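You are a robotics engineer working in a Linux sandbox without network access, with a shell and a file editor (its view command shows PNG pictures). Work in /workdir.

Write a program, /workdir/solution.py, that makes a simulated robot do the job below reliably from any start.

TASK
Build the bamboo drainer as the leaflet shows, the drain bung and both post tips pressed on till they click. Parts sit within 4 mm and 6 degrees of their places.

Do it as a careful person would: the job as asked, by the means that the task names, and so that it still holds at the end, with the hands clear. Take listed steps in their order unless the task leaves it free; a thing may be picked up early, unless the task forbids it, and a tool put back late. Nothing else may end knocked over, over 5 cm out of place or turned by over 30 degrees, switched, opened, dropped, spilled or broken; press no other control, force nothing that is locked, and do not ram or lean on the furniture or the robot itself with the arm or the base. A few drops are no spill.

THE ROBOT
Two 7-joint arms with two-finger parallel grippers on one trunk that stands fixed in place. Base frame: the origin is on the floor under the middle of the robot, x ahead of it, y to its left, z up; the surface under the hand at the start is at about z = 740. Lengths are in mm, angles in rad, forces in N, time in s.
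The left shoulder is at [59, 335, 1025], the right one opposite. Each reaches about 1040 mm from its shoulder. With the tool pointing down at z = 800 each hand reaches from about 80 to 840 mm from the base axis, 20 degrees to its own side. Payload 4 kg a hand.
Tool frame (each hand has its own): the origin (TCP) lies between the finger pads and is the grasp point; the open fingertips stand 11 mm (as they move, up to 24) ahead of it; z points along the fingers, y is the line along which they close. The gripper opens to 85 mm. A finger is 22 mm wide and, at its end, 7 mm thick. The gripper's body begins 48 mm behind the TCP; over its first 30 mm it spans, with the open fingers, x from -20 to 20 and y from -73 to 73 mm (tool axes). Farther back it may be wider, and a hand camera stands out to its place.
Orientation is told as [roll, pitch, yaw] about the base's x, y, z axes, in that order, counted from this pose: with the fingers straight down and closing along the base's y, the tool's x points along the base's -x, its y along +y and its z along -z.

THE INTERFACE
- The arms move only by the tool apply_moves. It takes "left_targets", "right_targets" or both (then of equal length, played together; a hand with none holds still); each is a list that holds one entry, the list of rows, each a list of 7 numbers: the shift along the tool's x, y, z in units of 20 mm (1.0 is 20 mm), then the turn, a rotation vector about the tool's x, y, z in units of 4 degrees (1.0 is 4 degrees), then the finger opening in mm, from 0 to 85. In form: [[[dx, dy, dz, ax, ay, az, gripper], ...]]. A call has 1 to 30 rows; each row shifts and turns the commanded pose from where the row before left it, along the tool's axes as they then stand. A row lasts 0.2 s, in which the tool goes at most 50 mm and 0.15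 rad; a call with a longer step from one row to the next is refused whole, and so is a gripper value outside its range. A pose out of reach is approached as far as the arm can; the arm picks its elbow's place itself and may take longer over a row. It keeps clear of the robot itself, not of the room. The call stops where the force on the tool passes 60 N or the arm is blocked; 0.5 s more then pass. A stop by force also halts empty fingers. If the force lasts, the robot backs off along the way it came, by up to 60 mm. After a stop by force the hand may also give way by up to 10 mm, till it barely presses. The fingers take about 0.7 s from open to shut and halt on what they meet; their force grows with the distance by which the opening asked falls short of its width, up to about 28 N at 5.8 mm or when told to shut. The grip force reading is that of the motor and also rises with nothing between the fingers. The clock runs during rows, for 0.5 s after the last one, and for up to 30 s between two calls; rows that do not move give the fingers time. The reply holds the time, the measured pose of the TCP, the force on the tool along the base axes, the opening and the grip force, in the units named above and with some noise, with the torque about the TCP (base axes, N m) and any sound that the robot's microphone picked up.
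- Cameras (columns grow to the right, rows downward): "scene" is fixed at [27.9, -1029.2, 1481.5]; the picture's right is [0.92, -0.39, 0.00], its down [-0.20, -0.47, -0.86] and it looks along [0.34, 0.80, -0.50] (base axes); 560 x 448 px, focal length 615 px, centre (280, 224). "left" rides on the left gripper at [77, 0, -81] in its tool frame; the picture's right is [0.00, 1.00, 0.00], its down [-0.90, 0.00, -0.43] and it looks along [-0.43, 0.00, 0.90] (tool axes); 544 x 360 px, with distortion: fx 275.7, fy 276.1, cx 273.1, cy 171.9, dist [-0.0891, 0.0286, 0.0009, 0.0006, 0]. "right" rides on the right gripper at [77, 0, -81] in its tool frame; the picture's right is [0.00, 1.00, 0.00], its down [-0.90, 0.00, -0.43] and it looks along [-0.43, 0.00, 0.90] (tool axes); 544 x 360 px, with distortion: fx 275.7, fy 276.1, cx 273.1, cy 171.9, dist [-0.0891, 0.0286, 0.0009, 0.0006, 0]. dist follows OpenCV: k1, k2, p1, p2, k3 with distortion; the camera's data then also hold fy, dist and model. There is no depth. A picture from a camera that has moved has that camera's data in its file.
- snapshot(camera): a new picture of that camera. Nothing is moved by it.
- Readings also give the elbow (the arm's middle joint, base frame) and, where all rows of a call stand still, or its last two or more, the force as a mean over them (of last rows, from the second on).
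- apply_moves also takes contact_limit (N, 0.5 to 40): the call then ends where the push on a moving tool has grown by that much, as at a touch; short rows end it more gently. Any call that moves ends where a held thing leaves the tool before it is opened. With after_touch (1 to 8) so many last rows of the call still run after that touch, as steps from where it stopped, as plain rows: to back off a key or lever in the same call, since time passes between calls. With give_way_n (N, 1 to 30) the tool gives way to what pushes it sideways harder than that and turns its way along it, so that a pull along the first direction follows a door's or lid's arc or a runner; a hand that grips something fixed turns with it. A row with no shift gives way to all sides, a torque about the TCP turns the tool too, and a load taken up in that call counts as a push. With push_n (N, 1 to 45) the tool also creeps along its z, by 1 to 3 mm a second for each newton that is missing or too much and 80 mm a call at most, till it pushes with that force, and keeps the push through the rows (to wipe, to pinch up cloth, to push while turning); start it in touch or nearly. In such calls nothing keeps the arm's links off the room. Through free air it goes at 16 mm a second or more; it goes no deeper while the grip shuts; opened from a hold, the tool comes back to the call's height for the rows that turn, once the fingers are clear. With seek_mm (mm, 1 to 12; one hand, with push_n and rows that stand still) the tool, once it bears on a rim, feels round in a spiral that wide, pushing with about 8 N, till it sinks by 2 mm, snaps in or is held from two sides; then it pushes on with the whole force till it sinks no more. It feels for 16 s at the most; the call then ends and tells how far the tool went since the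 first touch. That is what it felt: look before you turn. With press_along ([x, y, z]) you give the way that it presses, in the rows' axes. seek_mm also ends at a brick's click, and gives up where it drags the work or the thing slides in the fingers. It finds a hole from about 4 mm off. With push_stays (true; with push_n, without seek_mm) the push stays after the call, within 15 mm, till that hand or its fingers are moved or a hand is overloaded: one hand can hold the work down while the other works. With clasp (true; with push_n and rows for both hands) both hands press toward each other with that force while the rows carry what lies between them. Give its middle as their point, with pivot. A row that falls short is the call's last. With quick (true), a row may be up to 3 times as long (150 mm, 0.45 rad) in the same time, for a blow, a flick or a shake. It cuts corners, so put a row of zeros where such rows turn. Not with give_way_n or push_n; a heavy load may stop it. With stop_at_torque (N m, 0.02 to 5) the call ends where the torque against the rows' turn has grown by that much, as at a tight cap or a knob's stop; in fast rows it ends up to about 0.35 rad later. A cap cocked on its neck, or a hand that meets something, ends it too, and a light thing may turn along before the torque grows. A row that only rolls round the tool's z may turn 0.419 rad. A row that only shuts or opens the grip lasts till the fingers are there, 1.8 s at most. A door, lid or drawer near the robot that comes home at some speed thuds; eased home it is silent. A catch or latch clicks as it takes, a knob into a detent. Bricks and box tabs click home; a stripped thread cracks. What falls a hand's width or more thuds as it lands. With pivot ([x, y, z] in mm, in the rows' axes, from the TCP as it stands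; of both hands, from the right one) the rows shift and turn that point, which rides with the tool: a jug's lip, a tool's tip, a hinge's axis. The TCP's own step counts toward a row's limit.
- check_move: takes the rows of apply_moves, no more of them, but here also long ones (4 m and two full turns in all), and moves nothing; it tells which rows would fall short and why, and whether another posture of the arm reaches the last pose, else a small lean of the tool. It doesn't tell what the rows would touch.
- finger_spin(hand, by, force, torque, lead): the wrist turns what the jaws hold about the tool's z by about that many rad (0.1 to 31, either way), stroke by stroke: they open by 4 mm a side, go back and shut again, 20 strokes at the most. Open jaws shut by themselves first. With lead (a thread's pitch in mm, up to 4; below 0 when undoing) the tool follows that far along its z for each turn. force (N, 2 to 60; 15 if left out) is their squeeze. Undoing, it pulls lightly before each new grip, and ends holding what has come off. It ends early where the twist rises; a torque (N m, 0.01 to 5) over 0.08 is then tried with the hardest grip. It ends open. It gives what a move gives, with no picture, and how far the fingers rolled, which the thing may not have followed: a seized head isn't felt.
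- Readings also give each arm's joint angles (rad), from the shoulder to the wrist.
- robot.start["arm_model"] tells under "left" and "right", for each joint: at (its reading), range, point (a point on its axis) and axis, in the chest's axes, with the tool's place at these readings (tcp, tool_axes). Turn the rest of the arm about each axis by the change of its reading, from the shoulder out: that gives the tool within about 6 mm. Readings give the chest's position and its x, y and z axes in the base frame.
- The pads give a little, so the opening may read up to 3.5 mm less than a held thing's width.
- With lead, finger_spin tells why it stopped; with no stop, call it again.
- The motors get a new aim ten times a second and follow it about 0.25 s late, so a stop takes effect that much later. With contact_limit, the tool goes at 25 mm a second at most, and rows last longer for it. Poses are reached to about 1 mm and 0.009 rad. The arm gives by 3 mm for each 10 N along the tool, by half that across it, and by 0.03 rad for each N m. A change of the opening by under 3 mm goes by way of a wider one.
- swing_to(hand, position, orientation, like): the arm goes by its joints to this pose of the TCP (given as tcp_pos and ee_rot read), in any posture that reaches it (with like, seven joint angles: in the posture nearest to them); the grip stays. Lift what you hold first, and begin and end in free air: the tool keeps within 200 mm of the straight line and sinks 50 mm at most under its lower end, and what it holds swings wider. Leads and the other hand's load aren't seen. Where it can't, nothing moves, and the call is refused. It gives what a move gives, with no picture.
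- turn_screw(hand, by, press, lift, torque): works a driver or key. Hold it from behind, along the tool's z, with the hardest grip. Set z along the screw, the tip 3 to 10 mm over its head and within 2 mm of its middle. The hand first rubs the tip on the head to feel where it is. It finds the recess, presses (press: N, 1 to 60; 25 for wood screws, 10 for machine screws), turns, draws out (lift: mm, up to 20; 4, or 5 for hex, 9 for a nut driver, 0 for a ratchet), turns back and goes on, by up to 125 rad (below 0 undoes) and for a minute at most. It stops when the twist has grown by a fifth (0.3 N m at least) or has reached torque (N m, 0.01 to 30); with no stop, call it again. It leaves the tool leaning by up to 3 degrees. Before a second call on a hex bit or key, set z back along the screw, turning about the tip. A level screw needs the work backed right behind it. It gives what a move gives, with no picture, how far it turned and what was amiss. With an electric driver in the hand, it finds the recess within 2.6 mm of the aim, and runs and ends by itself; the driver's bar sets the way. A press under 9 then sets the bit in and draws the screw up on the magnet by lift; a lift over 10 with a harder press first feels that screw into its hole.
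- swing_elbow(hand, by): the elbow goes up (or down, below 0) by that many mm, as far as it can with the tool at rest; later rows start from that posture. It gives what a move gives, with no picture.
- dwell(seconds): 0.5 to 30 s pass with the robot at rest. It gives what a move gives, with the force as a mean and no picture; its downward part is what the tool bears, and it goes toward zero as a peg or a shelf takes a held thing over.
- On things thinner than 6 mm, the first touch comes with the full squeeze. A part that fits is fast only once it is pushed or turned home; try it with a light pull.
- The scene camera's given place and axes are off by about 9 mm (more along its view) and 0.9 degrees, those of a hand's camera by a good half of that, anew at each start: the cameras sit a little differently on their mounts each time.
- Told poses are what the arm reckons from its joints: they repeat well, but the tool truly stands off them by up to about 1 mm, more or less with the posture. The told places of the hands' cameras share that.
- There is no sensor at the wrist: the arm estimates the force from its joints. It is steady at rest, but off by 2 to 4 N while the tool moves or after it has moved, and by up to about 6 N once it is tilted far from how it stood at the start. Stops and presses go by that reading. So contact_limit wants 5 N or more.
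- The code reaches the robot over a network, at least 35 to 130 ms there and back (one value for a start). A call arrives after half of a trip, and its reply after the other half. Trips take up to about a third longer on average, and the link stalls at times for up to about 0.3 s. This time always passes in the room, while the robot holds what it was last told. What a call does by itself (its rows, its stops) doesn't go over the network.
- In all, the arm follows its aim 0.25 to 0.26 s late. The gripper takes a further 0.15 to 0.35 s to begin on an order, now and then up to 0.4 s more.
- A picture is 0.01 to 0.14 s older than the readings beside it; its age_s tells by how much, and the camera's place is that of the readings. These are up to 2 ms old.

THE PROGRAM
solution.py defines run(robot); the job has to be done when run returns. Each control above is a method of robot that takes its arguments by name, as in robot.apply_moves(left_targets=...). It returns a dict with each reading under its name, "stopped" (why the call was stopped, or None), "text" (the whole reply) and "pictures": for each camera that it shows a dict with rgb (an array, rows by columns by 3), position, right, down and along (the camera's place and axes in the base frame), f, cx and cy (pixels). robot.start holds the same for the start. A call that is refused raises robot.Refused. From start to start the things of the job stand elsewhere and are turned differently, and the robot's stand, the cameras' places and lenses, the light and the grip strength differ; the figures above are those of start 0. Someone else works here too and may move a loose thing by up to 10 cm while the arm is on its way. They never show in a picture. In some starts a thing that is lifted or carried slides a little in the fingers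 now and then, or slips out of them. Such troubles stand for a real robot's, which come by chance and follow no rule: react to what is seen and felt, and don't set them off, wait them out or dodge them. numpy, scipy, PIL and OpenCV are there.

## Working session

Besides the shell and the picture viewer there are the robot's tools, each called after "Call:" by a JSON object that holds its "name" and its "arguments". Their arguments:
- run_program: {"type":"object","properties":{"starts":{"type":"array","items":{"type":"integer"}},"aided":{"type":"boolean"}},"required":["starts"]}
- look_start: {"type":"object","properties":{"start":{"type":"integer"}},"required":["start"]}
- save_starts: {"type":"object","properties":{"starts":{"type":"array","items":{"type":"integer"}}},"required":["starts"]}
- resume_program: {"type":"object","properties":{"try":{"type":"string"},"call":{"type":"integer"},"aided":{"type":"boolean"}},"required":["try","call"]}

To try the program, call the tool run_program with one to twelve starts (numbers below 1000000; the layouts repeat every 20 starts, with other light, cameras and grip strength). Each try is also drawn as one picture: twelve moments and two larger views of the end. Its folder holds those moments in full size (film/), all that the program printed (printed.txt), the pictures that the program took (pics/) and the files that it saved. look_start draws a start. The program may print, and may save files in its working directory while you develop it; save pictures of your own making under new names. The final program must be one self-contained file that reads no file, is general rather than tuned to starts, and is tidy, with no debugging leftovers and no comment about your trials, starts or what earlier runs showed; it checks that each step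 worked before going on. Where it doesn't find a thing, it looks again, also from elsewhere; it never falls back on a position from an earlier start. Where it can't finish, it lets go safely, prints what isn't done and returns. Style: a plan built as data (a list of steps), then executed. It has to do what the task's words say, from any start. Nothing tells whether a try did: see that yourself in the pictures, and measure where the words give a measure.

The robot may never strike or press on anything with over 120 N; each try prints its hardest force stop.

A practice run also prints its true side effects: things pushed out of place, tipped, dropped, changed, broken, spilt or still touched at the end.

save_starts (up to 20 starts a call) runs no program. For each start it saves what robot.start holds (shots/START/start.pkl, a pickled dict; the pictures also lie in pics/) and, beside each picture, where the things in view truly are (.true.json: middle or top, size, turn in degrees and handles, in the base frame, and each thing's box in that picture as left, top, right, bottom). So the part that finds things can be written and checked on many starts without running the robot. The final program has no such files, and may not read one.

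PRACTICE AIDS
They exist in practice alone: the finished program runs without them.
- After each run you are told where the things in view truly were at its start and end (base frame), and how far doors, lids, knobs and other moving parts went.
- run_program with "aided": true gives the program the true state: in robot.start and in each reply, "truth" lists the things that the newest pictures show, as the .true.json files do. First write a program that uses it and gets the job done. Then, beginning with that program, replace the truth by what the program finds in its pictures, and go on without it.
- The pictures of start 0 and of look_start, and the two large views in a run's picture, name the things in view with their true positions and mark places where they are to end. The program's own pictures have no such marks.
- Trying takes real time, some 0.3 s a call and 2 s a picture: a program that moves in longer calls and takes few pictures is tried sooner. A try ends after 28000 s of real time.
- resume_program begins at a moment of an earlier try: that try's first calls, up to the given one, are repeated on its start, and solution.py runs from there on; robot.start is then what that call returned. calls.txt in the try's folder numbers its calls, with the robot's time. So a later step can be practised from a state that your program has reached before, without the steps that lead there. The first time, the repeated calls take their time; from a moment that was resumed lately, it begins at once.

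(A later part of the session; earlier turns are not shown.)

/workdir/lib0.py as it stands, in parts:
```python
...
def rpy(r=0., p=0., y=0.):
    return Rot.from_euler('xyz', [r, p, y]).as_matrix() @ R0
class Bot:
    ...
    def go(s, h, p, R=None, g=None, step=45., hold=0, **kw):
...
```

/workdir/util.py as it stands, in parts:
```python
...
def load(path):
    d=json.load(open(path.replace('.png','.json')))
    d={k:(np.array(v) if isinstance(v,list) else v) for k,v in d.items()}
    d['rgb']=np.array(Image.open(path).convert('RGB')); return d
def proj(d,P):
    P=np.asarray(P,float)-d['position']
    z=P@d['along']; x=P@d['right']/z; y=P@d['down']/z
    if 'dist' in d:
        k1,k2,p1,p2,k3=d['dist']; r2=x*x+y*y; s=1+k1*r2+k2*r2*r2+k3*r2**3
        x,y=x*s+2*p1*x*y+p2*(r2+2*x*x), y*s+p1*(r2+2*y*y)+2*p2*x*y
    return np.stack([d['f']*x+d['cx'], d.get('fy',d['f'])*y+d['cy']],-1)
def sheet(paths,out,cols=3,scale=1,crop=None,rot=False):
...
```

Call:
{"name": "run_program", "arguments": {"starts": [0], "aided": true}}

```text
start 0: the program ran to its end; ended at 101 s after 97 calls; force stops 0; side effects: none; picture: runs/006_start0/film.png
truly, at the start (base frame, mm): drainer base middle [550.0, -83.0, 753.0], turned -88.0 degrees; bamboo rail middle [288.0, 35.0, 751.0], turned -86.0 degrees; bamboo rail middle [372.0, -12.0, 751.0], turned -105.0 degrees; bamboo peg middle [383.0, 218.0, 790.0], turned -82.0 degrees; bamboo peg middle [425.0, 224.0, 790.0], turned -82.0 degrees; bamboo peg middle [466.0, 230.0, 790.0], turned -82.0 degrees; bamboo peg middle [508.0, 235.0, 790.0], turned -82.0 degrees; bamboo peg middle [550.0, 241.0, 790.0], turned -82.0 degrees; bamboo peg middle [389.0, 175.0, 790.0], turned -82.0 degrees; bamboo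 peg middle [431.0, 180.0, 790.0], turned -82.0 degrees; bamboo peg middle [472.0, 186.0, 790.0], turned -82.0 degrees; bamboo peg middle [514.0, 192.0, 790.0], turned -82.0 degrees; bamboo peg middle [556.0, 198.0, 790.0], turned -82.0 degrees; glass post middle [591.0, 247.0, 807.0], turned -82.0 degrees; glass post middle [597.0, 203.0, 807.0], turned -82.0 degrees; cutlery cup middle [625.0, -313.0, 784.0], turned 163.0 degrees
truly, at the end (base frame, mm): drainer base middle [550.0, -83.0, 753.0], turned -88.0 degrees; bamboo rail middle [288.0, 35.0, 751.0], turned -86.0 degrees; bamboo rail middle [372.0, -12.0, 751.0], turned -105.0 degrees; bamboo peg middle [466.0, 230.0, 790.0], turned -82.0 degrees; bamboo peg middle [508.0, 235.0, 790.0], turned -82.0 degrees; bamboo peg middle [550.0, 241.0, 790.0], turned -82.0 degrees; bamboo peg middle [472.0, 186.0, 790.0], turned -82.0 degrees; bamboo peg middle [514.0, 192.0, 790.0], turned -82.0 degrees; bamboo peg middle [556.0, 198.0, 790.0], turned -82.0 degrees; glass post middle [591.0, 247.0, 807.0], turned -82.0 degrees; glass post middle [597.0, 203.0, 807.0], turned -82.0 degrees; cutlery cup middle [625.0, -313.0, 784.0], turned 163.0 degrees; cup divider middle [302.0, -190.0, 794.0], turned -89.0 degrees; post tip middle [411.0, -345.0, 750.0], turned 119.0 degrees; post tip middle [393.0, -190.0, 750.0], turned 178.0 degrees; drain bung middle [485.0, -333.0, 753.0], turned 164.0 degrees
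```

```bash
cd /workdir; cut -c1-140 runs/006_start0/log.txt | sed -n '1,18p;42,95p'; python3 - <<'EOF'
from util import *
ps=sorted(glob.glob('runs/006_start0/pics/*_right.png'))[1:]
sheet([ps[i] for i in (0,7,11,12,13,16,17,18,23)],'tmp/a.png',3)
EOF
```

```text
left go [ 450  450 1050] err [ 0.9 -0.4  0. ] [0.002 0.    0.   ] F [0.8, -0.1, -0.4] op 85.2 None t 2.5 []
right go [491.  -80.  992.4] err [-0.7 -0.5 -0.2] [ 0.002 -0.002  0.006] F [0.2, -0.8, -1.3] op 85.2 None t 3.8 []
    [0.127, 0.579, -0.681, 1.372, 0.365, 1.312, 2.328]
right go [568.8 -80.  944.3] err [ 0.2  0.  -0.2] [-0.0019 -0.0001 -0.0083] F [0.2, -2.6, -1.1] op 85.2 None t 5.5 []
    [0.222, 1.045, -0.621, 0.644, 0.332, 1.84, 2.531]
right go [498.2 -90.5 943.4] err [ 0.2 -0.7  1. ] [0.0037 0.0025 0.0036] F [0.3, -1.5, -0.8] op 85.2 None t 7.6 []
    [0.173, 0.599, -0.536, 1.459, 0.314, 1.169, 1.868]
right go [ 501.  -161.7  925.3] err [-0.3  0.3  0. ] [-0.0053 -0.002  -0.    ] F [1.5, -3.1, -1.9] op 85.2 None t 9.6 []
    [-0.499, 0.674, -0.934, 1.73, 0.15, 0.843, 2.772]
right go [501.    1.7 925.3] err [ 0.  -0.4  0. ] [ 0.0053  0.002  -0.003 ] F [0.2, -0.9, -0.8] op 85.2 None t 11.9 []
    [0.639, 0.956, -0.452, 0.888, 0.604, 1.726, 2.14]
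right go [490.5 -61.8 943.4] err [ 0.2  0.2 -0.2] [-0.0026  0.0015  0.0018] F [-0.8, -1.2, -0.2] op 85.2 None t 14.9 []
    [-0.007, 0.82, -1.112, 1.414, 0.735, 1.36, 3.063]
right go [469.5 -61.8 943.4] err [12.5  0.4  0.3] [-0.0022 -0.0046 -0.6384] F [1.2, -1.2, 0.0] op 85.2 None t 16.8 []
    [0.019, 1.396, -2.033, 1.447, 1.442, 2.051, 3.06]
right go [459.  -80.  943.4] err [21.8 17.9 -0.1] [ 6.0000e-04 -4.0000e-03 -1.6776e+00] F [0.7, -1.2, 0.4] op 85.2 None t 17.7 []
    [0.016, 1.396, -2.035, 1.454, 1.438, 2.047, 3.063]
right go [ 503. -170.  865.] err [-23.4 108.4  77.3] [ 6.0000e-04 -4.0000e-03 -1.6776e+00] F [0.5, -0.7, -0.9] op 85.2 None t 18.7 []
right go [ 635.  -313.   923.8] err [ 0.4 -0.2 -0.7] [0.    0.003 0.   ] F [-1.5, -1.3, -0.5] op 85.2 None t 39.5 []
    [-0.469, 1.227, -1.613, 1.157, 1.267, 1.745, 2.421]
right go [ 450 -250  900] err [-1.  -0.9  0. ] [-0.002 -0.004 -0.   ] F [-0.6, -1.6, -0.6] op 85.2 None t 41.5 []
right go [ 450 -250  900] err [ 0.5  1.1 -0.1] [0. 0. 0.] F [0.8, -2.7, -0.4] op 85.2 None t 42.3 []
right go [ 450 -250  900] err [-0.1  0.1 -0.1] [ 0.    -0.002  0.   ] F [0.0, -3.1, 0.3] op 85.2 None t 43.1 []
right go [ 450 -250  900] err [-0.1  0.2 -0.2] [ 0.    -0.002  0.   ] F [-0.1, -2.8, 0.6] op 85.2 None t 44.0 []
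right go [ 450 -250  900] err [ 0.6 -1.2 -0.2] [ 0.003  0.007 -0.   ] F [-0.3, -1.7, -1.3] op 85.2 None t 44.8 []
zero [450.5, -251.1, 899.8] [0.003, 0.007, 0.0]
zero [450.6, -251.1, 899.8] [0.003, 0.007, 0.0]
zero [450.5, -251.1, 899.8] [0.003, 0.007, 0.0]
x-0.3 [449.7, -250.7, 899.9] [0.003, 0.007, 0.0]
x-0.3 [449.7, -250.8, 900.0] [0.003, 0.007, 0.0]
x-0.3 [449.7, -250.8, 899.9] [0.003, 0.007, 0.0]
x-0.3 [449.7, -250.8, 899.9] [0.003, 0.007, 0.0]
x-0.3 [448.6, -250.4, 899.8] [0.003, 0.007, 0.0]
x-0.3 [448.6, -250.4, 899.9] [0.003, 0.007, 0.0]
z-5 [448.4, -250.4, 894.2] [0.003, 0.007, 0.0]
z-5 [448.9, -250.4, 889.8] [0.003, 0.007, 0.0]
z-5 [448.9, -250.5, 885.0] [0.003, 0.007, 0.0]
z-5 [448.6, -250.5, 879.8] [0.003, 0.007, 0.0]
z-5 [448.7, -250.5, 874.7] [0.003, 0.007, 0.0]
z-5 [448.4, -250.1, 869.5] [0.003, 0.007, 0.002]
t: 59.0
left_tcp_pos: [450.9, 448.8, 1049.6]
left_ee_rot: [0.002, 0.0, 0.0]
left_contact_force: [1.1, -0.3, -0.1]
left_mean force: [1.09, 0.01, 0.21]
left_ft_torque: [0.06, -0.04, 0.05]
left_opening: 85.2
left_finger_force: 0.1
left_joint angles: [-1.049, 0.464, -1.15, 1.534, 0.428, 1.421, 3.016]
left_elbow: [143.0, 492.9, 1404.0]
right_tcp_pos: [448.6, -250.3, 869.8]
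right_ee_rot: [0.003, 0.007, 0.0]
right_contact_force: [0.5, -1.6, -1.2]
right_mean force: [0.61, -1.97, -0.91]
right_ft_torque: [0.36, 0.04, 0.11]
right_opening: 85.2
right_finger_force: 0.0
right_joint angles: [-0.59, 1.192, -1.662, 1.904, 1.176, 1.529, 1.82]
right_elbow: [376.1, -557.0, 1186.1]
chest position: [-0.0, 0.0, 1024.9]
chest axes: [[1.0, 0.0, 0.0], [0.0, 1.0, 0.0], [0.0, 0.0, 1.0]]
right go [ 450 -250  900] err [-0.5 -0.1 -0.3] [ 0.    -0.002  0.   ] F [0.3, -2.3, -1.2] op 49.9 None t 60.9 []
right go [ 450 -250  900] err [ 0.2 -0.5  0. ] [ 0.    -0.002  0.   ] F [-0.1, -2.7, -0.8] op 25.2 None t 62.9 []
right go [ 450 -250  900] err [-0.2  0.7  0. ] [ 0.    -0.002  0.   ] F [-0.1, -1.3, -0.5] op 0.0 None t 64.8 []
right go [ 450 -400 1050] err [ 0.4 -0.5  1. ] [0.    0.    0.002] F [-0.6, -3.1, -0.1] op 0.0 None t 66.7 []
left go [491.  -30.  992.4] err [0.1 1.8 1.4] [0. 0. 0.] F [0.3, 0.3, -1.0] op 85.2 None t 70.5 []
    [0.3, 0.792, -0.894, 1.096, 0.59, 1.494, 2.073]
left go [568.8 -30.  944.3] err [-6.9  0.2  3.6] [-0.0019 -0.0241 -0.0013] F [0.5, -0.4, -0.1] op 85.2 None t 72.4 []
    [0.494, 1.239, -0.817, 0.15, 0.576, 2.056, 2.463]
left go [498.2 -40.5 943.4] err [0.8 0.1 0. ] [ 0.0011 -0.0041  0.0036] F [1.5, 1.3, 0.3] op 85.2 None t 74.6 []
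    [0.295, 0.887, -0.949, 1.14, 0.696, 1.424, 2.524]
left go [ 501.  -111.7  925.3] err [-0.9  4.5  2. ] [-0.0332  0.0077 -0.0419] F [0.0, -0.4, 0.3] op 85.2 None t 76.9 []
```

View /workdir/tmp/a.png

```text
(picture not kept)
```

```bash
cd /workdir; cat > ba.py <<'EOF'
from util import *
from scipy.optimize import least_squares
from scipy.spatial.transform import Rotation as Rot
from scipy.ndimage import map_coordinates, gaussian_filter1d
def fix(d,m):
    A=np.stack([d['right'],d['down'],d['along']],1); B=A@Rot.from_rotvec(m[3:6]).as_matrix()
    e=dict(d); e.update(position=d['position']+A@m[:3],right=B[:,0],down=B[:,1],along=B[:,2])
    if len(m)>6: e['f']=d['f']*(1+m[6]); e['fy']=d['fy']*(1+m[6]); e['dist']=d['dist']+np.array([m[7],0,0,0,0])
    return e
def chan(d):
    if 'L' not in d: d['L']=d['rgb'].astype(np.float32).mean(2)
    return d['L']
def samp(L,uv): return map_coordinates(L,[uv[...,1],uv[...,0]],order=1,mode='nearest')
TH=np.linspace(0,2*np.pi,40,endpoint=False); U=np.stack([np.cos(TH),np.sin(TH),0*TH],1)
def circle(d,c,r,pol=1,search=8):
    L=chan(d); c=np.array(c,float)
    uv=proj(d,c+U*(r+3))
    if uv.min()<3 or uv[:,0].max()>540 or uv[:,1].max()>215: return None
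    px=np.linalg.norm(c-d['position'])/d['f']
    g=np.arange(-search,search+.1,.7); G=np.stack(np.meshgrid(g,g,[0]),-1).reshape(-1,1,3)
    s=pol*(np.log(samp(L,proj(d,c+G+U*(r+1.2*px)))+5)-np.log(samp(L,proj(d,c+G+U*(r-1.2*px)))+5))
    s=np.clip(s,-.4,.4).mean(1); c=c+G[s.argmax(),0]
    t=np.arange(-3,3.01,.1)*px
    for it in range(2):
        pr=samp(L,proj(d,c+U[:,None]*(r+t)[None,:,None]))
        gr=pol*gaussian_filter1d(pr,6,axis=1,order=1,mode='nearest'); k=gr[:,8:-8].argmax(1)+8; w=np.ones(len(U))
        A=np.c_[U[:,:2],np.ones(len(U))]
        for j in range(5):
            x=np.linalg.lstsq(A*w[:,None],t[k]*w,rcond=None)[0]; e=A@x-t[k]; w=1/np.sqrt(1+(e/(.3*px))**2)
        c[:2]+=x[:2]; r+=x[2]
    return c,r,np.median(abs(e))/px,s.max()
def place(c,yaw,P):
    return np.array(P,float)@Rot.from_euler('z',yaw,degrees=True).as_matrix().T+[c[0],c[1],0]
if __name__=='__main__':
    hs=[-80,-60,-40,0,40,60,80]
    P0=np.r_[place([288,35],-86,[[h,0,762] for h in hs]),place([372,-12],-105,[[h,0,762] for h in hs]),place([550,-83],-88,[[108,-12,767],[108,-68,767],[-35,0,753],[108,55,757]])]
    Rr=[6.7,4.5,6.7,6.7,6.7,4.5,6.7]*2+[6.7,6.7,9,30.5]
    for h in ('right','left'):
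        ds=[load(p) for p in sorted(glob.glob(f'runs/006_start0/pics/*_{h}.png'))]
        for nm in (6,8):
          m=np.zeros(nm);P=P0.copy()
          for it in range(2):
            obs=[]
            for i,d in enumerate(ds):
                chan(d); e=fix(d,m)
                for j in range(len(P)):
                    o=circle(e,P[j],Rr[j],search=9 if it==0 else 2)
                    if o and o[2]<.25 and o[3]>.12: obs.append((i,j,proj(e,o[0]),o[1]))
            def res(x):
                es=[fix(d,x[:nm]) for d in ds];Q=x[nm:].reshape(-1,3)
                return np.concatenate([proj(es[i],Q[j])-uv for i,j,uv,_ in obs])
            r=least_squares(res,np.r_[m,P.ravel()],loss='soft_l1',f_scale=.3,x_scale='jac'); m=r.x[:nm];P=r.x[nm:].reshape(-1,3)
          e=r.fun.reshape(-1,2);I=np.array([o[0] for o in obs]);J=np.array([o[1] for o in obs]);RR=np.array([o[3] for o in obs])
          print(h,len(obs),m.round(4),'rms',np.sqrt((e**2).mean()),np.median(abs(e)))
          if nm==6:
            np.save(f'tmp/m0_{h}.npy',m)
            print([(i,e[I==i].mean(0).round(1).tolist()) for i in sorted(set(I.tolist()))])
            for j in [0,1,2,3,6,7,10,13,14,15,16,17]: print(j,P[j].round(2),(J==j).sum(),np.median(RR[J==j]).round(2), place([0,0],88,P[j]-[550,-83,0]).round(1) if j>13 else '')
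EOF
python3 ba.py
```

```text
right 143 [ 1.0242e+00  1.2686e+00 -8.0466e+00  4.5000e-03 -3.7000e-03 -2.0000e-03] rms 0.22444319097183418 0.1228983992686139
[(0, [0.3, 0.1]), (1, [0.3, 0.0]), (2, [0.3, 0.0]), (3, [0.2, -0.0]), (4, [0.1, 0.1]), (5, [0.3, -0.0]), (6, [0.2, 0.1]), (7, [-0.0, 0.0]), (8, [-0.0, 0.2]), (9, [0.2, -0.2]), (10, [-0.1, 0.0]), (11, [-0.2, -0.1]), (12, [0.0, -0.4]), (13, [-0.5, -0.3]), (14, [-0.0, 0.0]), (15, [-0.0, 0.2]), (16, [-0.3, 0.1]), (17, [-0.3, -0.0]), (20, [-0.1, -0.3]), (21, [0.3, -0.3]), (22, [-0.1, -0.0]), (23, [0.1, -0.2]), (24, [-0.4, -0.1])]
0 [281.78 116.28 760.98] 2 5.93 
1 [283.39  96.13 761.07] 2 4.16 
2 [284.95  76.14 761.16] 2 5.97 
3 [288.1   36.18 761.56] 8 5.86 
6 [294.32 -43.46 761.69] 8 5.94 
7 [393.74  66.36 761.47] 6 5.92 
10 [372.82 -10.73 761.9 ] 9 5.93 
13 [351.97 -87.69 761.77] 13 5.95 
14 [ 543.65 -189.93  765.48] 10 6.19 [106.6 -10.1 765.5]
15 [ 487.53 -192.09  766.22] 12 6.26 [106.8 -66.2 766.2]
16 [549.15 -46.9  751.62] 15 8.41 [-3.610e+01  4.000e-01  7.516e+02]
17 [  9919.2  -28739.56   6062.01] 0 nan [28966.1  8363.4  6062. ]
right 144 [ 8.3890e-01  1.3106e+00 -8.3193e+00  4.7000e-03 -3.0000e-03 -2.1000e-03
  6.0000e-04  1.6000e-03] rms 0.21996199444873754 0.12573210732001883
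left 54 [-3.6850e-01 -1.2589e+00  2.7631e+00 -8.2000e-03 -8.0000e-04 -5.2000e-03] rms 0.16560414625133713 0.06748590138951727
[(0, [-0.3, -0.5]), (1, [0.3, 0.0]), (2, [-0.3, -0.0]), (3, [0.0, 0.0]), (4, [0.0, 0.4]), (5, [0.0, -0.2]), (6, [-0.0, 0.0]), (7, [-0.0, -0.0]), (8, [-0.0, 0.1]), (9, [0.1, -0.1]), (11, [0.1, -0.3]), (12, [0.1, -0.1])]
0 [299.59  93.34 788.03] 1 7.61 
1 [-203.95  598.73    4.9 ] 1 5.96 
2 [ 512.05 -136.68 1116.33] 1 5.59 
3 [258.98  53.99 714.51] 1 7.91 
6 [418.05 -65.52 911.85] 1 6.67 
7 [394.33  63.42 762.26] 6 6.07 
10 [373.56 -13.69 762.65] 5 6.03 
13 [ 626.19 -235.98 1039.24] 0 nan 
14 [ 543.86 -192.47  767.55] 5 6.35 [109.2 -10.  767.5]
15 [ 488.   -194.8   767.35] 6 6.28 [109.6 -65.9 767.3]
16 [550.03 -49.39 751.91] 10 8.52 [-33.6   1.2 751.9]
17 [552.47  87.24 783.69] 0 nan [-170.1    8.4  783.7]
left 55 [-3.1020e-01 -1.0679e+00  3.0248e+00 -7.5000e-03 -1.1000e-03 -4.9000e-03
 -1.8000e-03  1.8000e-03] rms 0.15936059380517367 0.06415266447687884
numpy/_core/fromnumeric.py:3860: RuntimeWarning: Mean of empty slice.
  return _methods._mean(a, axis=axis, dtype=dtype,
numpy/_core/_methods.py:144: RuntimeWarning: invalid value encountered in scalar divide
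  ret = ret.dtype.type(ret / rcount)
```

```bash
cd /workdir
cat lib0.py > solution.py; cat >> solution.py <<'EOF'
import io, contextlib
def Rz(a): return Rot.from_euler('z', a, degrees=True).as_matrix()
def run(robot):
  with open('log.txt','w') as f, contextlib.redirect_stdout(f):
    b = Bot(robot); seen={}
    def snap(h):
        r = robot.snapshot(camera=h)
        for t in r['truth']:
            if t['name'] not in seen: seen[t['name']]=t; print('TRUTH',t)
    def grip(h,g):
        b.grip[h]=g; b.last=robot.apply_moves(**{h+'_targets':[[[0]*6+[g]]]}); print('GRIP',b.last[h+'_opening'],b.last[h+'_finger_force'],b.last[h+'_contact_force'],b.last['t'])
    RL = Rz(-90) @ rpy(0,np.radians(-70),0)
    b.go('left', [400,250,1050], Rz(-90)@rpy())
    b.go('left', np.array([400,90,940])-RL@np.array([77,0,-81.]), RL, g=85)
    for (x,y,z,g,zs) in [(484.7,-332,778,45,968),(393,-189,768,45,965),(302,-189,854,45,1005),(624.7,-312,818,85,990)]:
        b.go('right',[x,y,930],rpy(),g=g); b.go('right',[x,y,z+50],rpy()); snap('right')
        b.go('right',[x,y,z+30],rpy()); b.go('right',[x,y,z],rpy(),contact_limit=8); grip('right',0); snap('right')
        b.go('right',[x,y,960],rpy()); b.go('right',[400,-80,zs],Rz(-90)@rpy(),hold=1); snap('right'); snap('left')
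        b.go('right',[400,-80,zs+45],Rz(-90)@rpy(),hold=1); snap('left')
        b.go('right',[400,-160,zs+45],Rz(-90)@rpy())
        b.go('right',[x,y,960],rpy()); b.go('right',[x,y,z+15],rpy()); b.go('right',[x,y,z-5],rpy(),contact_limit=6); print(b.last['text'].split('left_tcp')[0], b.last['text'].split('chest axes')[1]); grip('right',g)
        b.go('right',[x,y,930],rpy())
EOF
python3 - <<'EOF'
import re
s=open('solution.py').read()
s=s.replace("b.go('right',[400,-80,zs],Rz(-90)@rpy(),hold=1)","b.go('right',[400,-170,zs],rpy()); b.go('right',[400,-100,zs],rpy(),hold=1)").replace("[400,-80,zs+45],Rz(-90)@rpy()","[400,-100,zs+45],rpy()").replace("[400,-160,zs+45],Rz(-90)@rpy()","[400,-170,zs+45],rpy()")
open('solution.py','w').write(s)
EOF
python3 -m py_compile solution.py
```

```text
(no output)
```

Call:
{"name": "run_program", "arguments": {"starts": [0], "aided": true}}

```text
start 0: the program ran to its end; ended at 98 s after 82 calls; force stops 0; side effects: none; picture: runs/007_start0/film.png
truly, at the start (base frame, mm): drainer base middle [550.0, -83.0, 753.0], turned -88.0 degrees; bamboo rail middle [288.0, 35.0, 751.0], turned -86.0 degrees; bamboo rail middle [372.0, -12.0, 751.0], turned -105.0 degrees; bamboo peg middle [383.0, 218.0, 790.0], turned -82.0 degrees; bamboo peg middle [425.0, 224.0, 790.0], turned -82.0 degrees; bamboo peg middle [466.0, 230.0, 790.0], turned -82.0 degrees; bamboo peg middle [508.0, 235.0, 790.0], turned -82.0 degrees; bamboo peg middle [550.0, 241.0, 790.0], turned -82.0 degrees; bamboo peg middle [389.0, 175.0, 790.0], turned -82.0 degrees; bamboo peg middle [431.0, 180.0, 790.0], turned -82.0 degrees; bamboo peg middle [472.0, 186.0, 790.0], turned -82.0 degrees; bamboo peg middle [514.0, 192.0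, 790.0], turned -82.0 degrees; bamboo peg middle [556.0, 198.0, 790.0], turned -82.0 degrees; glass post middle [591.0, 247.0, 807.0], turned -82.0 degrees; glass post middle [597.0, 203.0, 807.0], turned -82.0 degrees; cutlery cup middle [625.0, -313.0, 784.0], turned 163.0 degrees
truly, at the end (base frame, mm): drainer base middle [550.0, -83.0, 753.0], turned -88.0 degrees; bamboo rail middle [288.0, 35.0, 751.0], turned -86.0 degrees; bamboo rail middle [372.0, -12.0, 751.0], turned -105.0 degrees; bamboo peg middle [425.0, 224.0, 790.0], turned -82.0 degrees; bamboo peg middle [466.0, 230.0, 790.0], turned -82.0 degrees; bamboo peg middle [508.0, 235.0, 790.0], turned -82.0 degrees; bamboo peg middle [550.0, 241.0, 790.0], turned -82.0 degrees; bamboo peg middle [389.0, 175.0, 790.0], turned -82.0 degrees; bamboo peg middle [431.0, 180.0, 790.0], turned -82.0 degrees; bamboo peg middle [472.0, 186.0, 790.0], turned -82.0 degrees; bamboo peg middle [514.0, 192.0, 790.0], turned -82.0 degrees; bamboo peg middle [556.0, 198.0, 790.0], turned -82.0 degrees; glass post middle [591.0, 247.0, 807.0], turned -82.0 degrees; glass post middle [597.0, 203.0, 807.0], turned -82.0 degrees; cutlery cup middle [626.0, -313.0, 784.0], turned 168.0 degrees; cup divider middle [302.0, -190.0, 794.0], turned -89.0 degrees
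```

```bash
cd /workdir; grep -E "TRUTH.*(tip|bung|divider)|GRIP|contact|stop|touch|sound" runs/007_start0/log.txt | cut -c1-260; python3 - <<'EOF'
from util import *
ps=sorted(glob.glob('runs/007_start0/pics/*_left.png'))[1:]
sheet(ps,'tmp/a.png',8,crop=(202,40,342,260),scale=1.6,rot=True)
ps=sorted(glob.glob('runs/007_start0/pics/*_right.png'))[1:]
sheet([ps[i] for i in (0,3,6,9,2,5,8,11)],'tmp/b.png',4,crop=(142,100,402,360),scale=1.6)
EOF
```

```text
left go [400.  -12.5 984.7] err [ 2.5 16.2 13.6] [ 0.0809 -0.0297  0.0094] F [1.5, 0.9, 0.5] op 85.2 stopped in row 9 (left hand): the arm was blocked (upper arm on something outside); the commanded pose is now the measured one t 5.9 []
GRIP 13.9 27.8 [-0.1, -1.6, 0.6] 15.4
right go [ 484.7 -332.   773. ] err [-0.8  1.2  6.1] [-0.002 -0.     0.002] F [0.7, -1.5, -0.7] op 13.9 stopped in row 1 (right hand): the force on the tool changed by as much as was asked; the commanded pose now lies on the row's line, as far along as the too
stops so far: 1
stopped in row 1 (right hand): the force on the tool changed by as much as was asked; the commanded pose now lies on the row's line, as far along as the tool got
GRIP 44.9 0.1 [0.7, -1.6, -0.4] 30.2
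GRIP 22.1 27.5 [-0.1, -2.7, -0.8] 39.3
right go [ 393 -189  763] err [ 0.7 -0.3  4.1] [0.    0.002 0.   ] F [0.7, -1.8, -0.5] op 22.1 stopped in row 1 (right hand): the force on the tool changed by as much as was asked; the commanded pose now lies on the row's line, as far along as the tool got t 5
stops so far: 1
stopped in row 1 (right hand): the force on the tool changed by as much as was asked; the commanded pose now lies on the row's line, as far along as the tool got
GRIP 45.1 0.0 [0.2, -2.9, -0.8] 51.5
GRIP 14.8 28.0 [0.6, -1.9, -0.5] 59.1
right go [ 302 -189  849] err [0.3 0.3 5. ] [-0.002  0.002 -0.002] F [-1.4, -1.2, -0.5] op 14.8 stopped in row 1 (right hand): the force on the tool changed by as much as was asked; the commanded pose now lies on the row's line, as far along as the tool got t 
stops so far: 1
stopped in row 1 (right hand): the force on the tool changed by as much as was asked; the commanded pose now lies on the row's line, as far along as the tool got
GRIP 44.9 0.1 [-0.5, -1.0, -0.8] 71.5
GRIP 58.3 27.5 [0.0, -2.0, -0.7] 80.7
right go [ 624.7 -312.   813. ] err [ 0.7 -1.1  4.9] [0.003 0.    0.   ] F [0.4, -0.4, -0.7] op 57.6 stopped in row 1 (right hand): the force on the tool changed by as much as was asked; the commanded pose now lies on the row's line, as far along as the tool g
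stops so far: 1
stopped in row 1 (right hand): the force on the tool changed by as much as was asked; the commanded pose now lies on the row's line, as far along as the tool got
GRIP 85.2 0.0 [0.4, -0.3, -0.4] 96.2
```

View /workdir/tmp/a.png

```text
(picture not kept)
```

View /workdir/tmp/b.png

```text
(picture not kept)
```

```bash
cd /workdir
ls runs/007_start0/film; python3 - <<'EOF'
from util import *
ps=sorted(glob.glob('runs/007_start0/film/*.png'))
sheet([ps[0],ps[2],'shots/19/pics/000_scene.png'],'tmp/a.png',3)
EOF
```

```text
00_0s.png
01_11s.png
02_17s.png
03_28s.png
04_39s.png
05_45s.png
06_56s.png
07_62s.png
08_73s.png
09_85s.png
10_92s.png
11_98s.png
```

View /workdir/tmp/a.png

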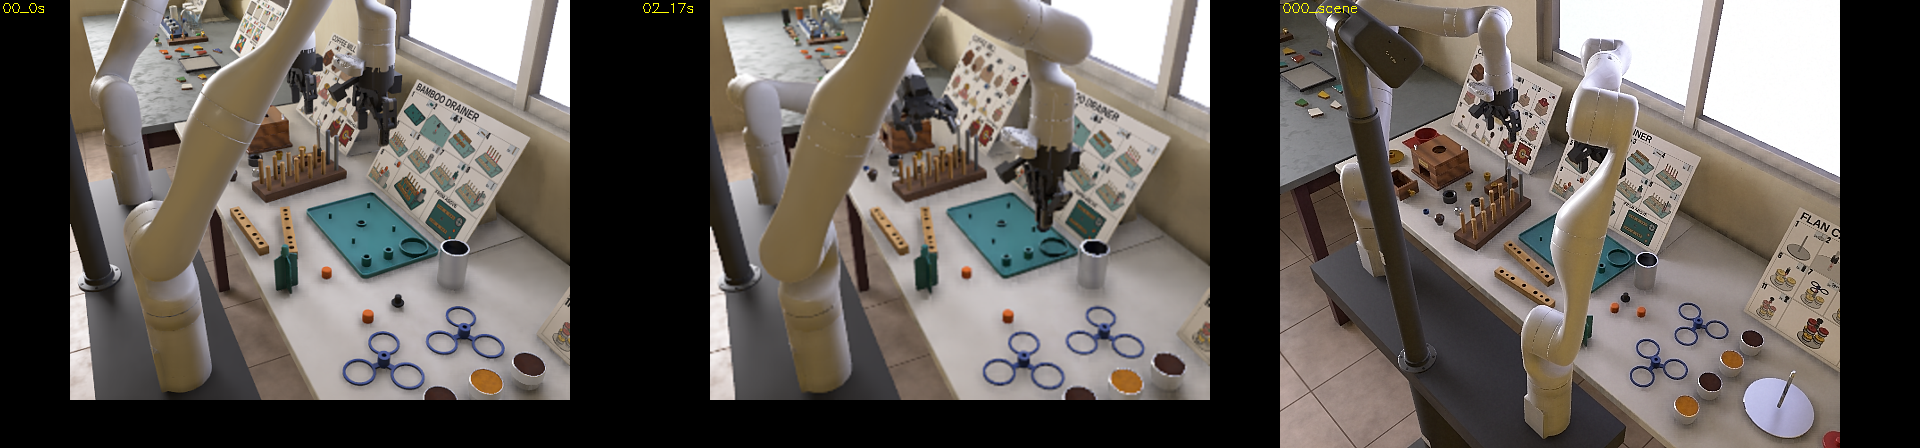

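```bash
cd /workdir
python3 - <<'EOF'
import pickle, numpy as np
from lib0 import rpy
from util import *
np.set_printoptions(suppress=True,linewidth=200)
for i in range(0,20,3):
    d=pickle.load(open(f'shots/{i}/start.pkl','rb'))
    for h in ('left','right'):
        p=d['pictures'][h];R=rpy(*d[h+'_ee_rot'])
        print(i,h,(R.T@(p['position']-d[h+'_tcp_pos'])).round(1),(R.T@p['along']).round(3),p['f'],p['fy'],p['cx'],p['cy'],p['dist'],p['rgb'].shape)
sheet([f'shots/{i}/pics/000_right.png' for i in range(20)],'tmp/a.png',5,scale=.66)
EOF
```

```text
0 left [ 76.9  -0.9 -81.3] [-0.431 -0.001  0.902] 275.7 276.1 273.1 171.9 [-0.0891  0.0286  0.0009  0.0006  0.    ] (360, 544, 3)
0 right [ 77.1   0.8 -82. ] [-0.431 -0.002  0.902] 275.7 276.1 273.1 171.9 [-0.0891  0.0286  0.0009  0.0006  0.    ] (360, 544, 3)
3 left [ 76.5   0.4 -81. ] [-0.431  0.001  0.902] 275.7 276.1 273.1 171.9 [-0.0891  0.0286  0.0009  0.0006  0.    ] (360, 544, 3)
3 right [ 77.5  -0.6 -81.8] [-0.432 -0.001  0.902] 275.7 276.1 273.1 171.9 [-0.0891  0.0286  0.0009  0.0006  0.    ] (360, 544, 3)
6 left [ 76.1  -0.1 -81.4] [-0.431 -0.001  0.902] 275.7 276.1 273.1 171.9 [-0.0891  0.0286  0.0009  0.0006  0.    ] (360, 544, 3)
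6 right [ 77.7  -0.2 -82.2] [-0.432 -0.002  0.902] 275.7 276.1 273.1 171.9 [-0.0891  0.0286  0.0009  0.0006  0.    ] (360, 544, 3)
9 left [ 77.7  -0.4 -81.4] [-0.43   0.001  0.903] 275.7 276.1 273.1 171.9 [-0.0891  0.0286  0.0009  0.0006  0.    ] (360, 544, 3)
9 right [ 76.3   0.6 -82.1] [-0.431  0.     0.902] 275.7 276.1 273.1 171.9 [-0.0891  0.0286  0.0009  0.0006  0.    ] (360, 544, 3)
12 left [ 76.3  -0.4 -81.3] [-0.431 -0.001  0.902] 275.7 276.1 273.1 171.9 [-0.0891  0.0286  0.0009  0.0006  0.    ] (360, 544, 3)
12 right [ 77.4   0.7 -82.3] [-0.43  -0.001  0.903] 275.7 276.1 273.1 171.9 [-0.0891  0.0286  0.0009  0.0006  0.    ] (360, 544, 3)
15 left [ 77.5  -0.1 -81.6] [-0.431 -0.     0.902] 275.7 276.1 273.1 171.9 [-0.0891  0.0286  0.0009  0.0006  0.    ] (360, 544, 3)
15 right [ 76.    0.3 -81.8] [-0.431 -0.001  0.903] 275.7 276.1 273.1 171.9 [-0.0891  0.0286  0.0009  0.0006  0.    ] (360, 544, 3)
18 left [ 77.9   0.4 -81.4] [-0.431  0.     0.902] 275.7 276.1 273.1 171.9 [-0.0891  0.0286  0.0009  0.0006  0.    ] (360, 544, 3)
18 right [ 76.2  -0.2 -81.9] [-0.431  0.     0.903] 275.7 276.1 273.1 171.9 [-0.0891  0.0286  0.0009  0.0006  0.    ] (360, 544, 3)
```

View /workdir/tmp/a.png

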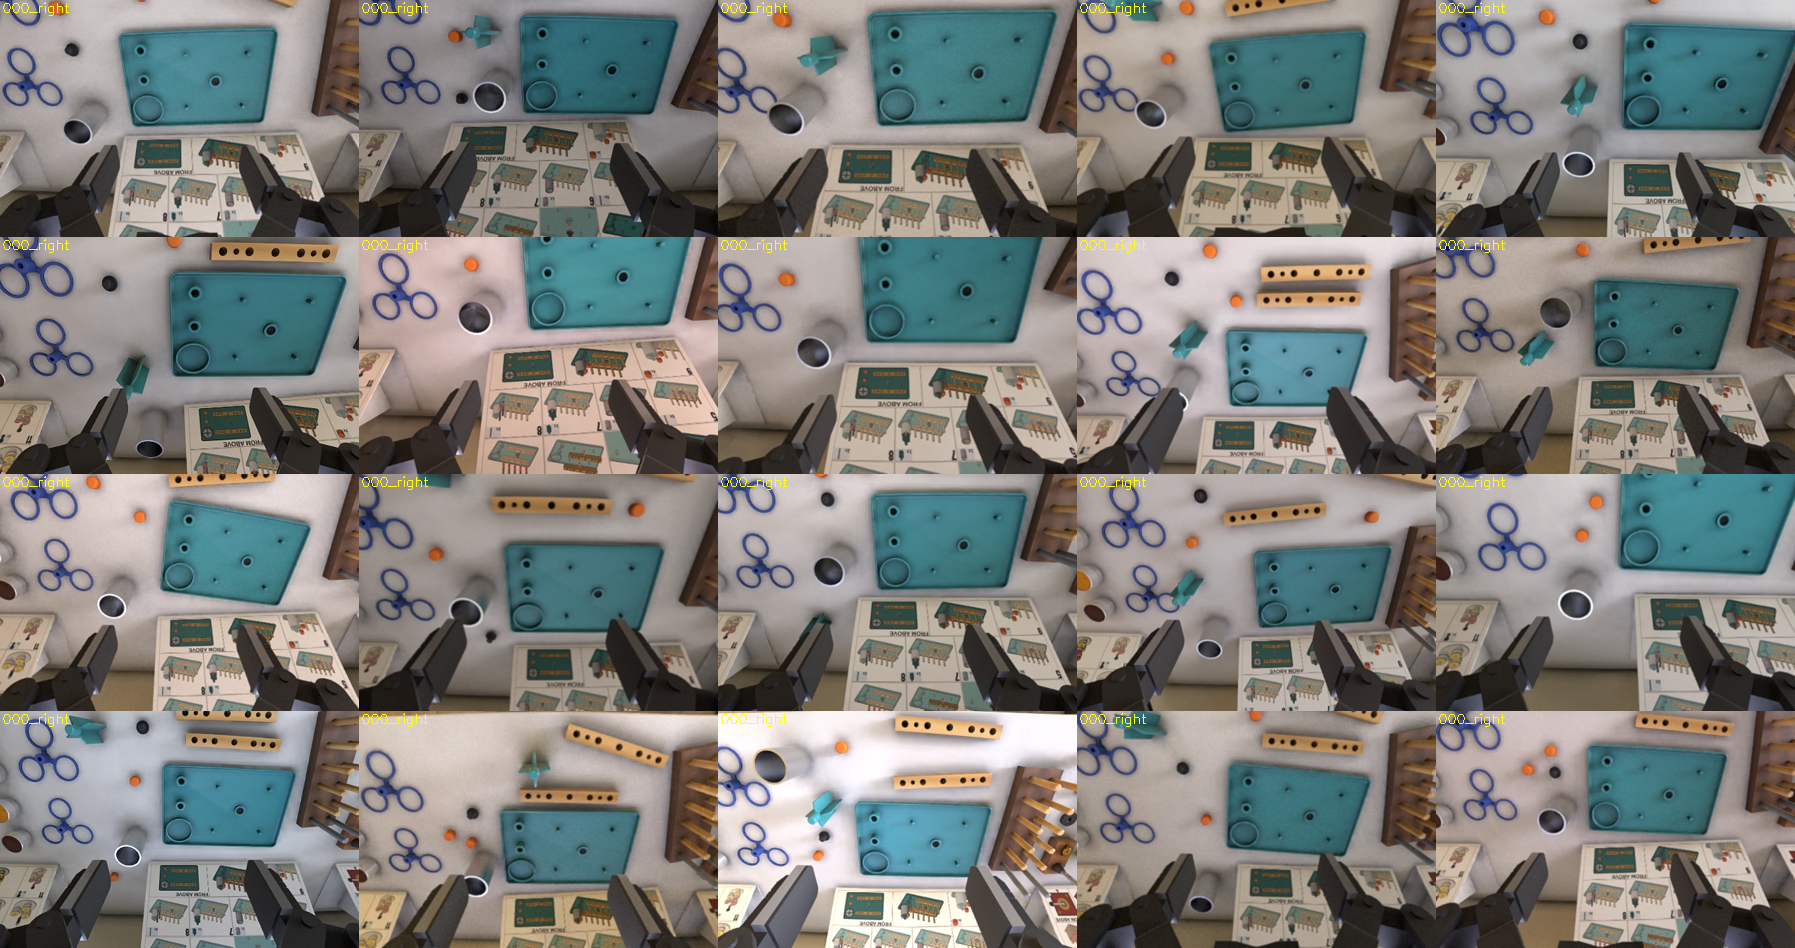

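```bash
cd /workdir; cat > devlog.py <<'EOF'


# ---- practice only: record every call and reply
import pickle as _pk, contextlib as _cl, traceback as _tb, sys as _sys
class _Rec:
    def __init__(s, r):
        s._r = r; s.start = r.start; s.Refused = r.Refused; s.log = [('start', {}, s._slim(r.start))]
    def _slim(s, d):
        d = dict(d); d['pictures'] = {k: {a: b for a, b in v.items() if a != 'rgb'} for k, v in (d.get('pictures') or {}).items()}
        return d
    def __getattr__(s, n):
        def f(**k):
            d = getattr(s._r, n)(**k); s.log.append((n, k, s._slim(d))); _S['n'] = len(s.log)-1
            if 't' in d: _S['t'] = d['t']
            if 'truth' in d: _S['truth'] = d['truth']
            return d
        return f
_S = {'n': 0, 't': 0, 'f': None}
def dbg(*a):
    with np.printoptions(precision=2, suppress=True, linewidth=200):
        print(f"[{_S['n']} {_S['t']:.0f}s]", *[round(float(x), 2) if isinstance(x, (float, np.floating)) else x for x in a], file=_S['f'] or _sys.stdout, flush=True)
_run = run
def run(robot):
    rec = _Rec(robot); _S['f'] = open('log.txt', 'w')
    try:
        _run(rec)
    except Exception:
        _tb.print_exc(file=_S['f']); print('CRASH', _tb.format_exc()[-600:])
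    finally:
        _pk.dump(rec.log, open('calls.pkl', 'wb')); _S['f'].close()
EOF
cat lib0.py > solution.py; cat >> solution.py <<'EOF'
def run(robot):
  import contextlib
  with contextlib.redirect_stdout(_S['f']):
    b = Bot(robot)
    c = [t for t in robot.start['truth'] if t['name']=='drainer base'][0]['centre']
    Y = lambda a: rpy(0,0,np.radians(a))
    b.go('left', [380,560,1080], Y(50))
    for h,s in (('right',-1),('left',1)):
        for x,y in ([(560,-80),(560,-330),(330,-330),(330,-80)] if s<0 else [(330,300),(560,300),(330,60)]):
            b.go(h,[x,y,1080],Y(0),hold=1); b.snap(h)
        for z,a in [(990,0),(990,90),(990,175),(900,175),(900,90),(900,0)]:
            b.go(h,[c[0]-20,c[1]-20,z],Y(s*a),hold=1); b.snap(h); print(b.last[h+'_joint angles'], b.last[h+'_elbow'])
        b.go(h,[c[0]-20,c[1]-20,1080],Y(0))
        b.go(h,[380,s*560,1080],Y(s*50))
EOF
cat devlog.py >> solution.py; python3 -m py_compile solution.py
```

```text
(no output)
```

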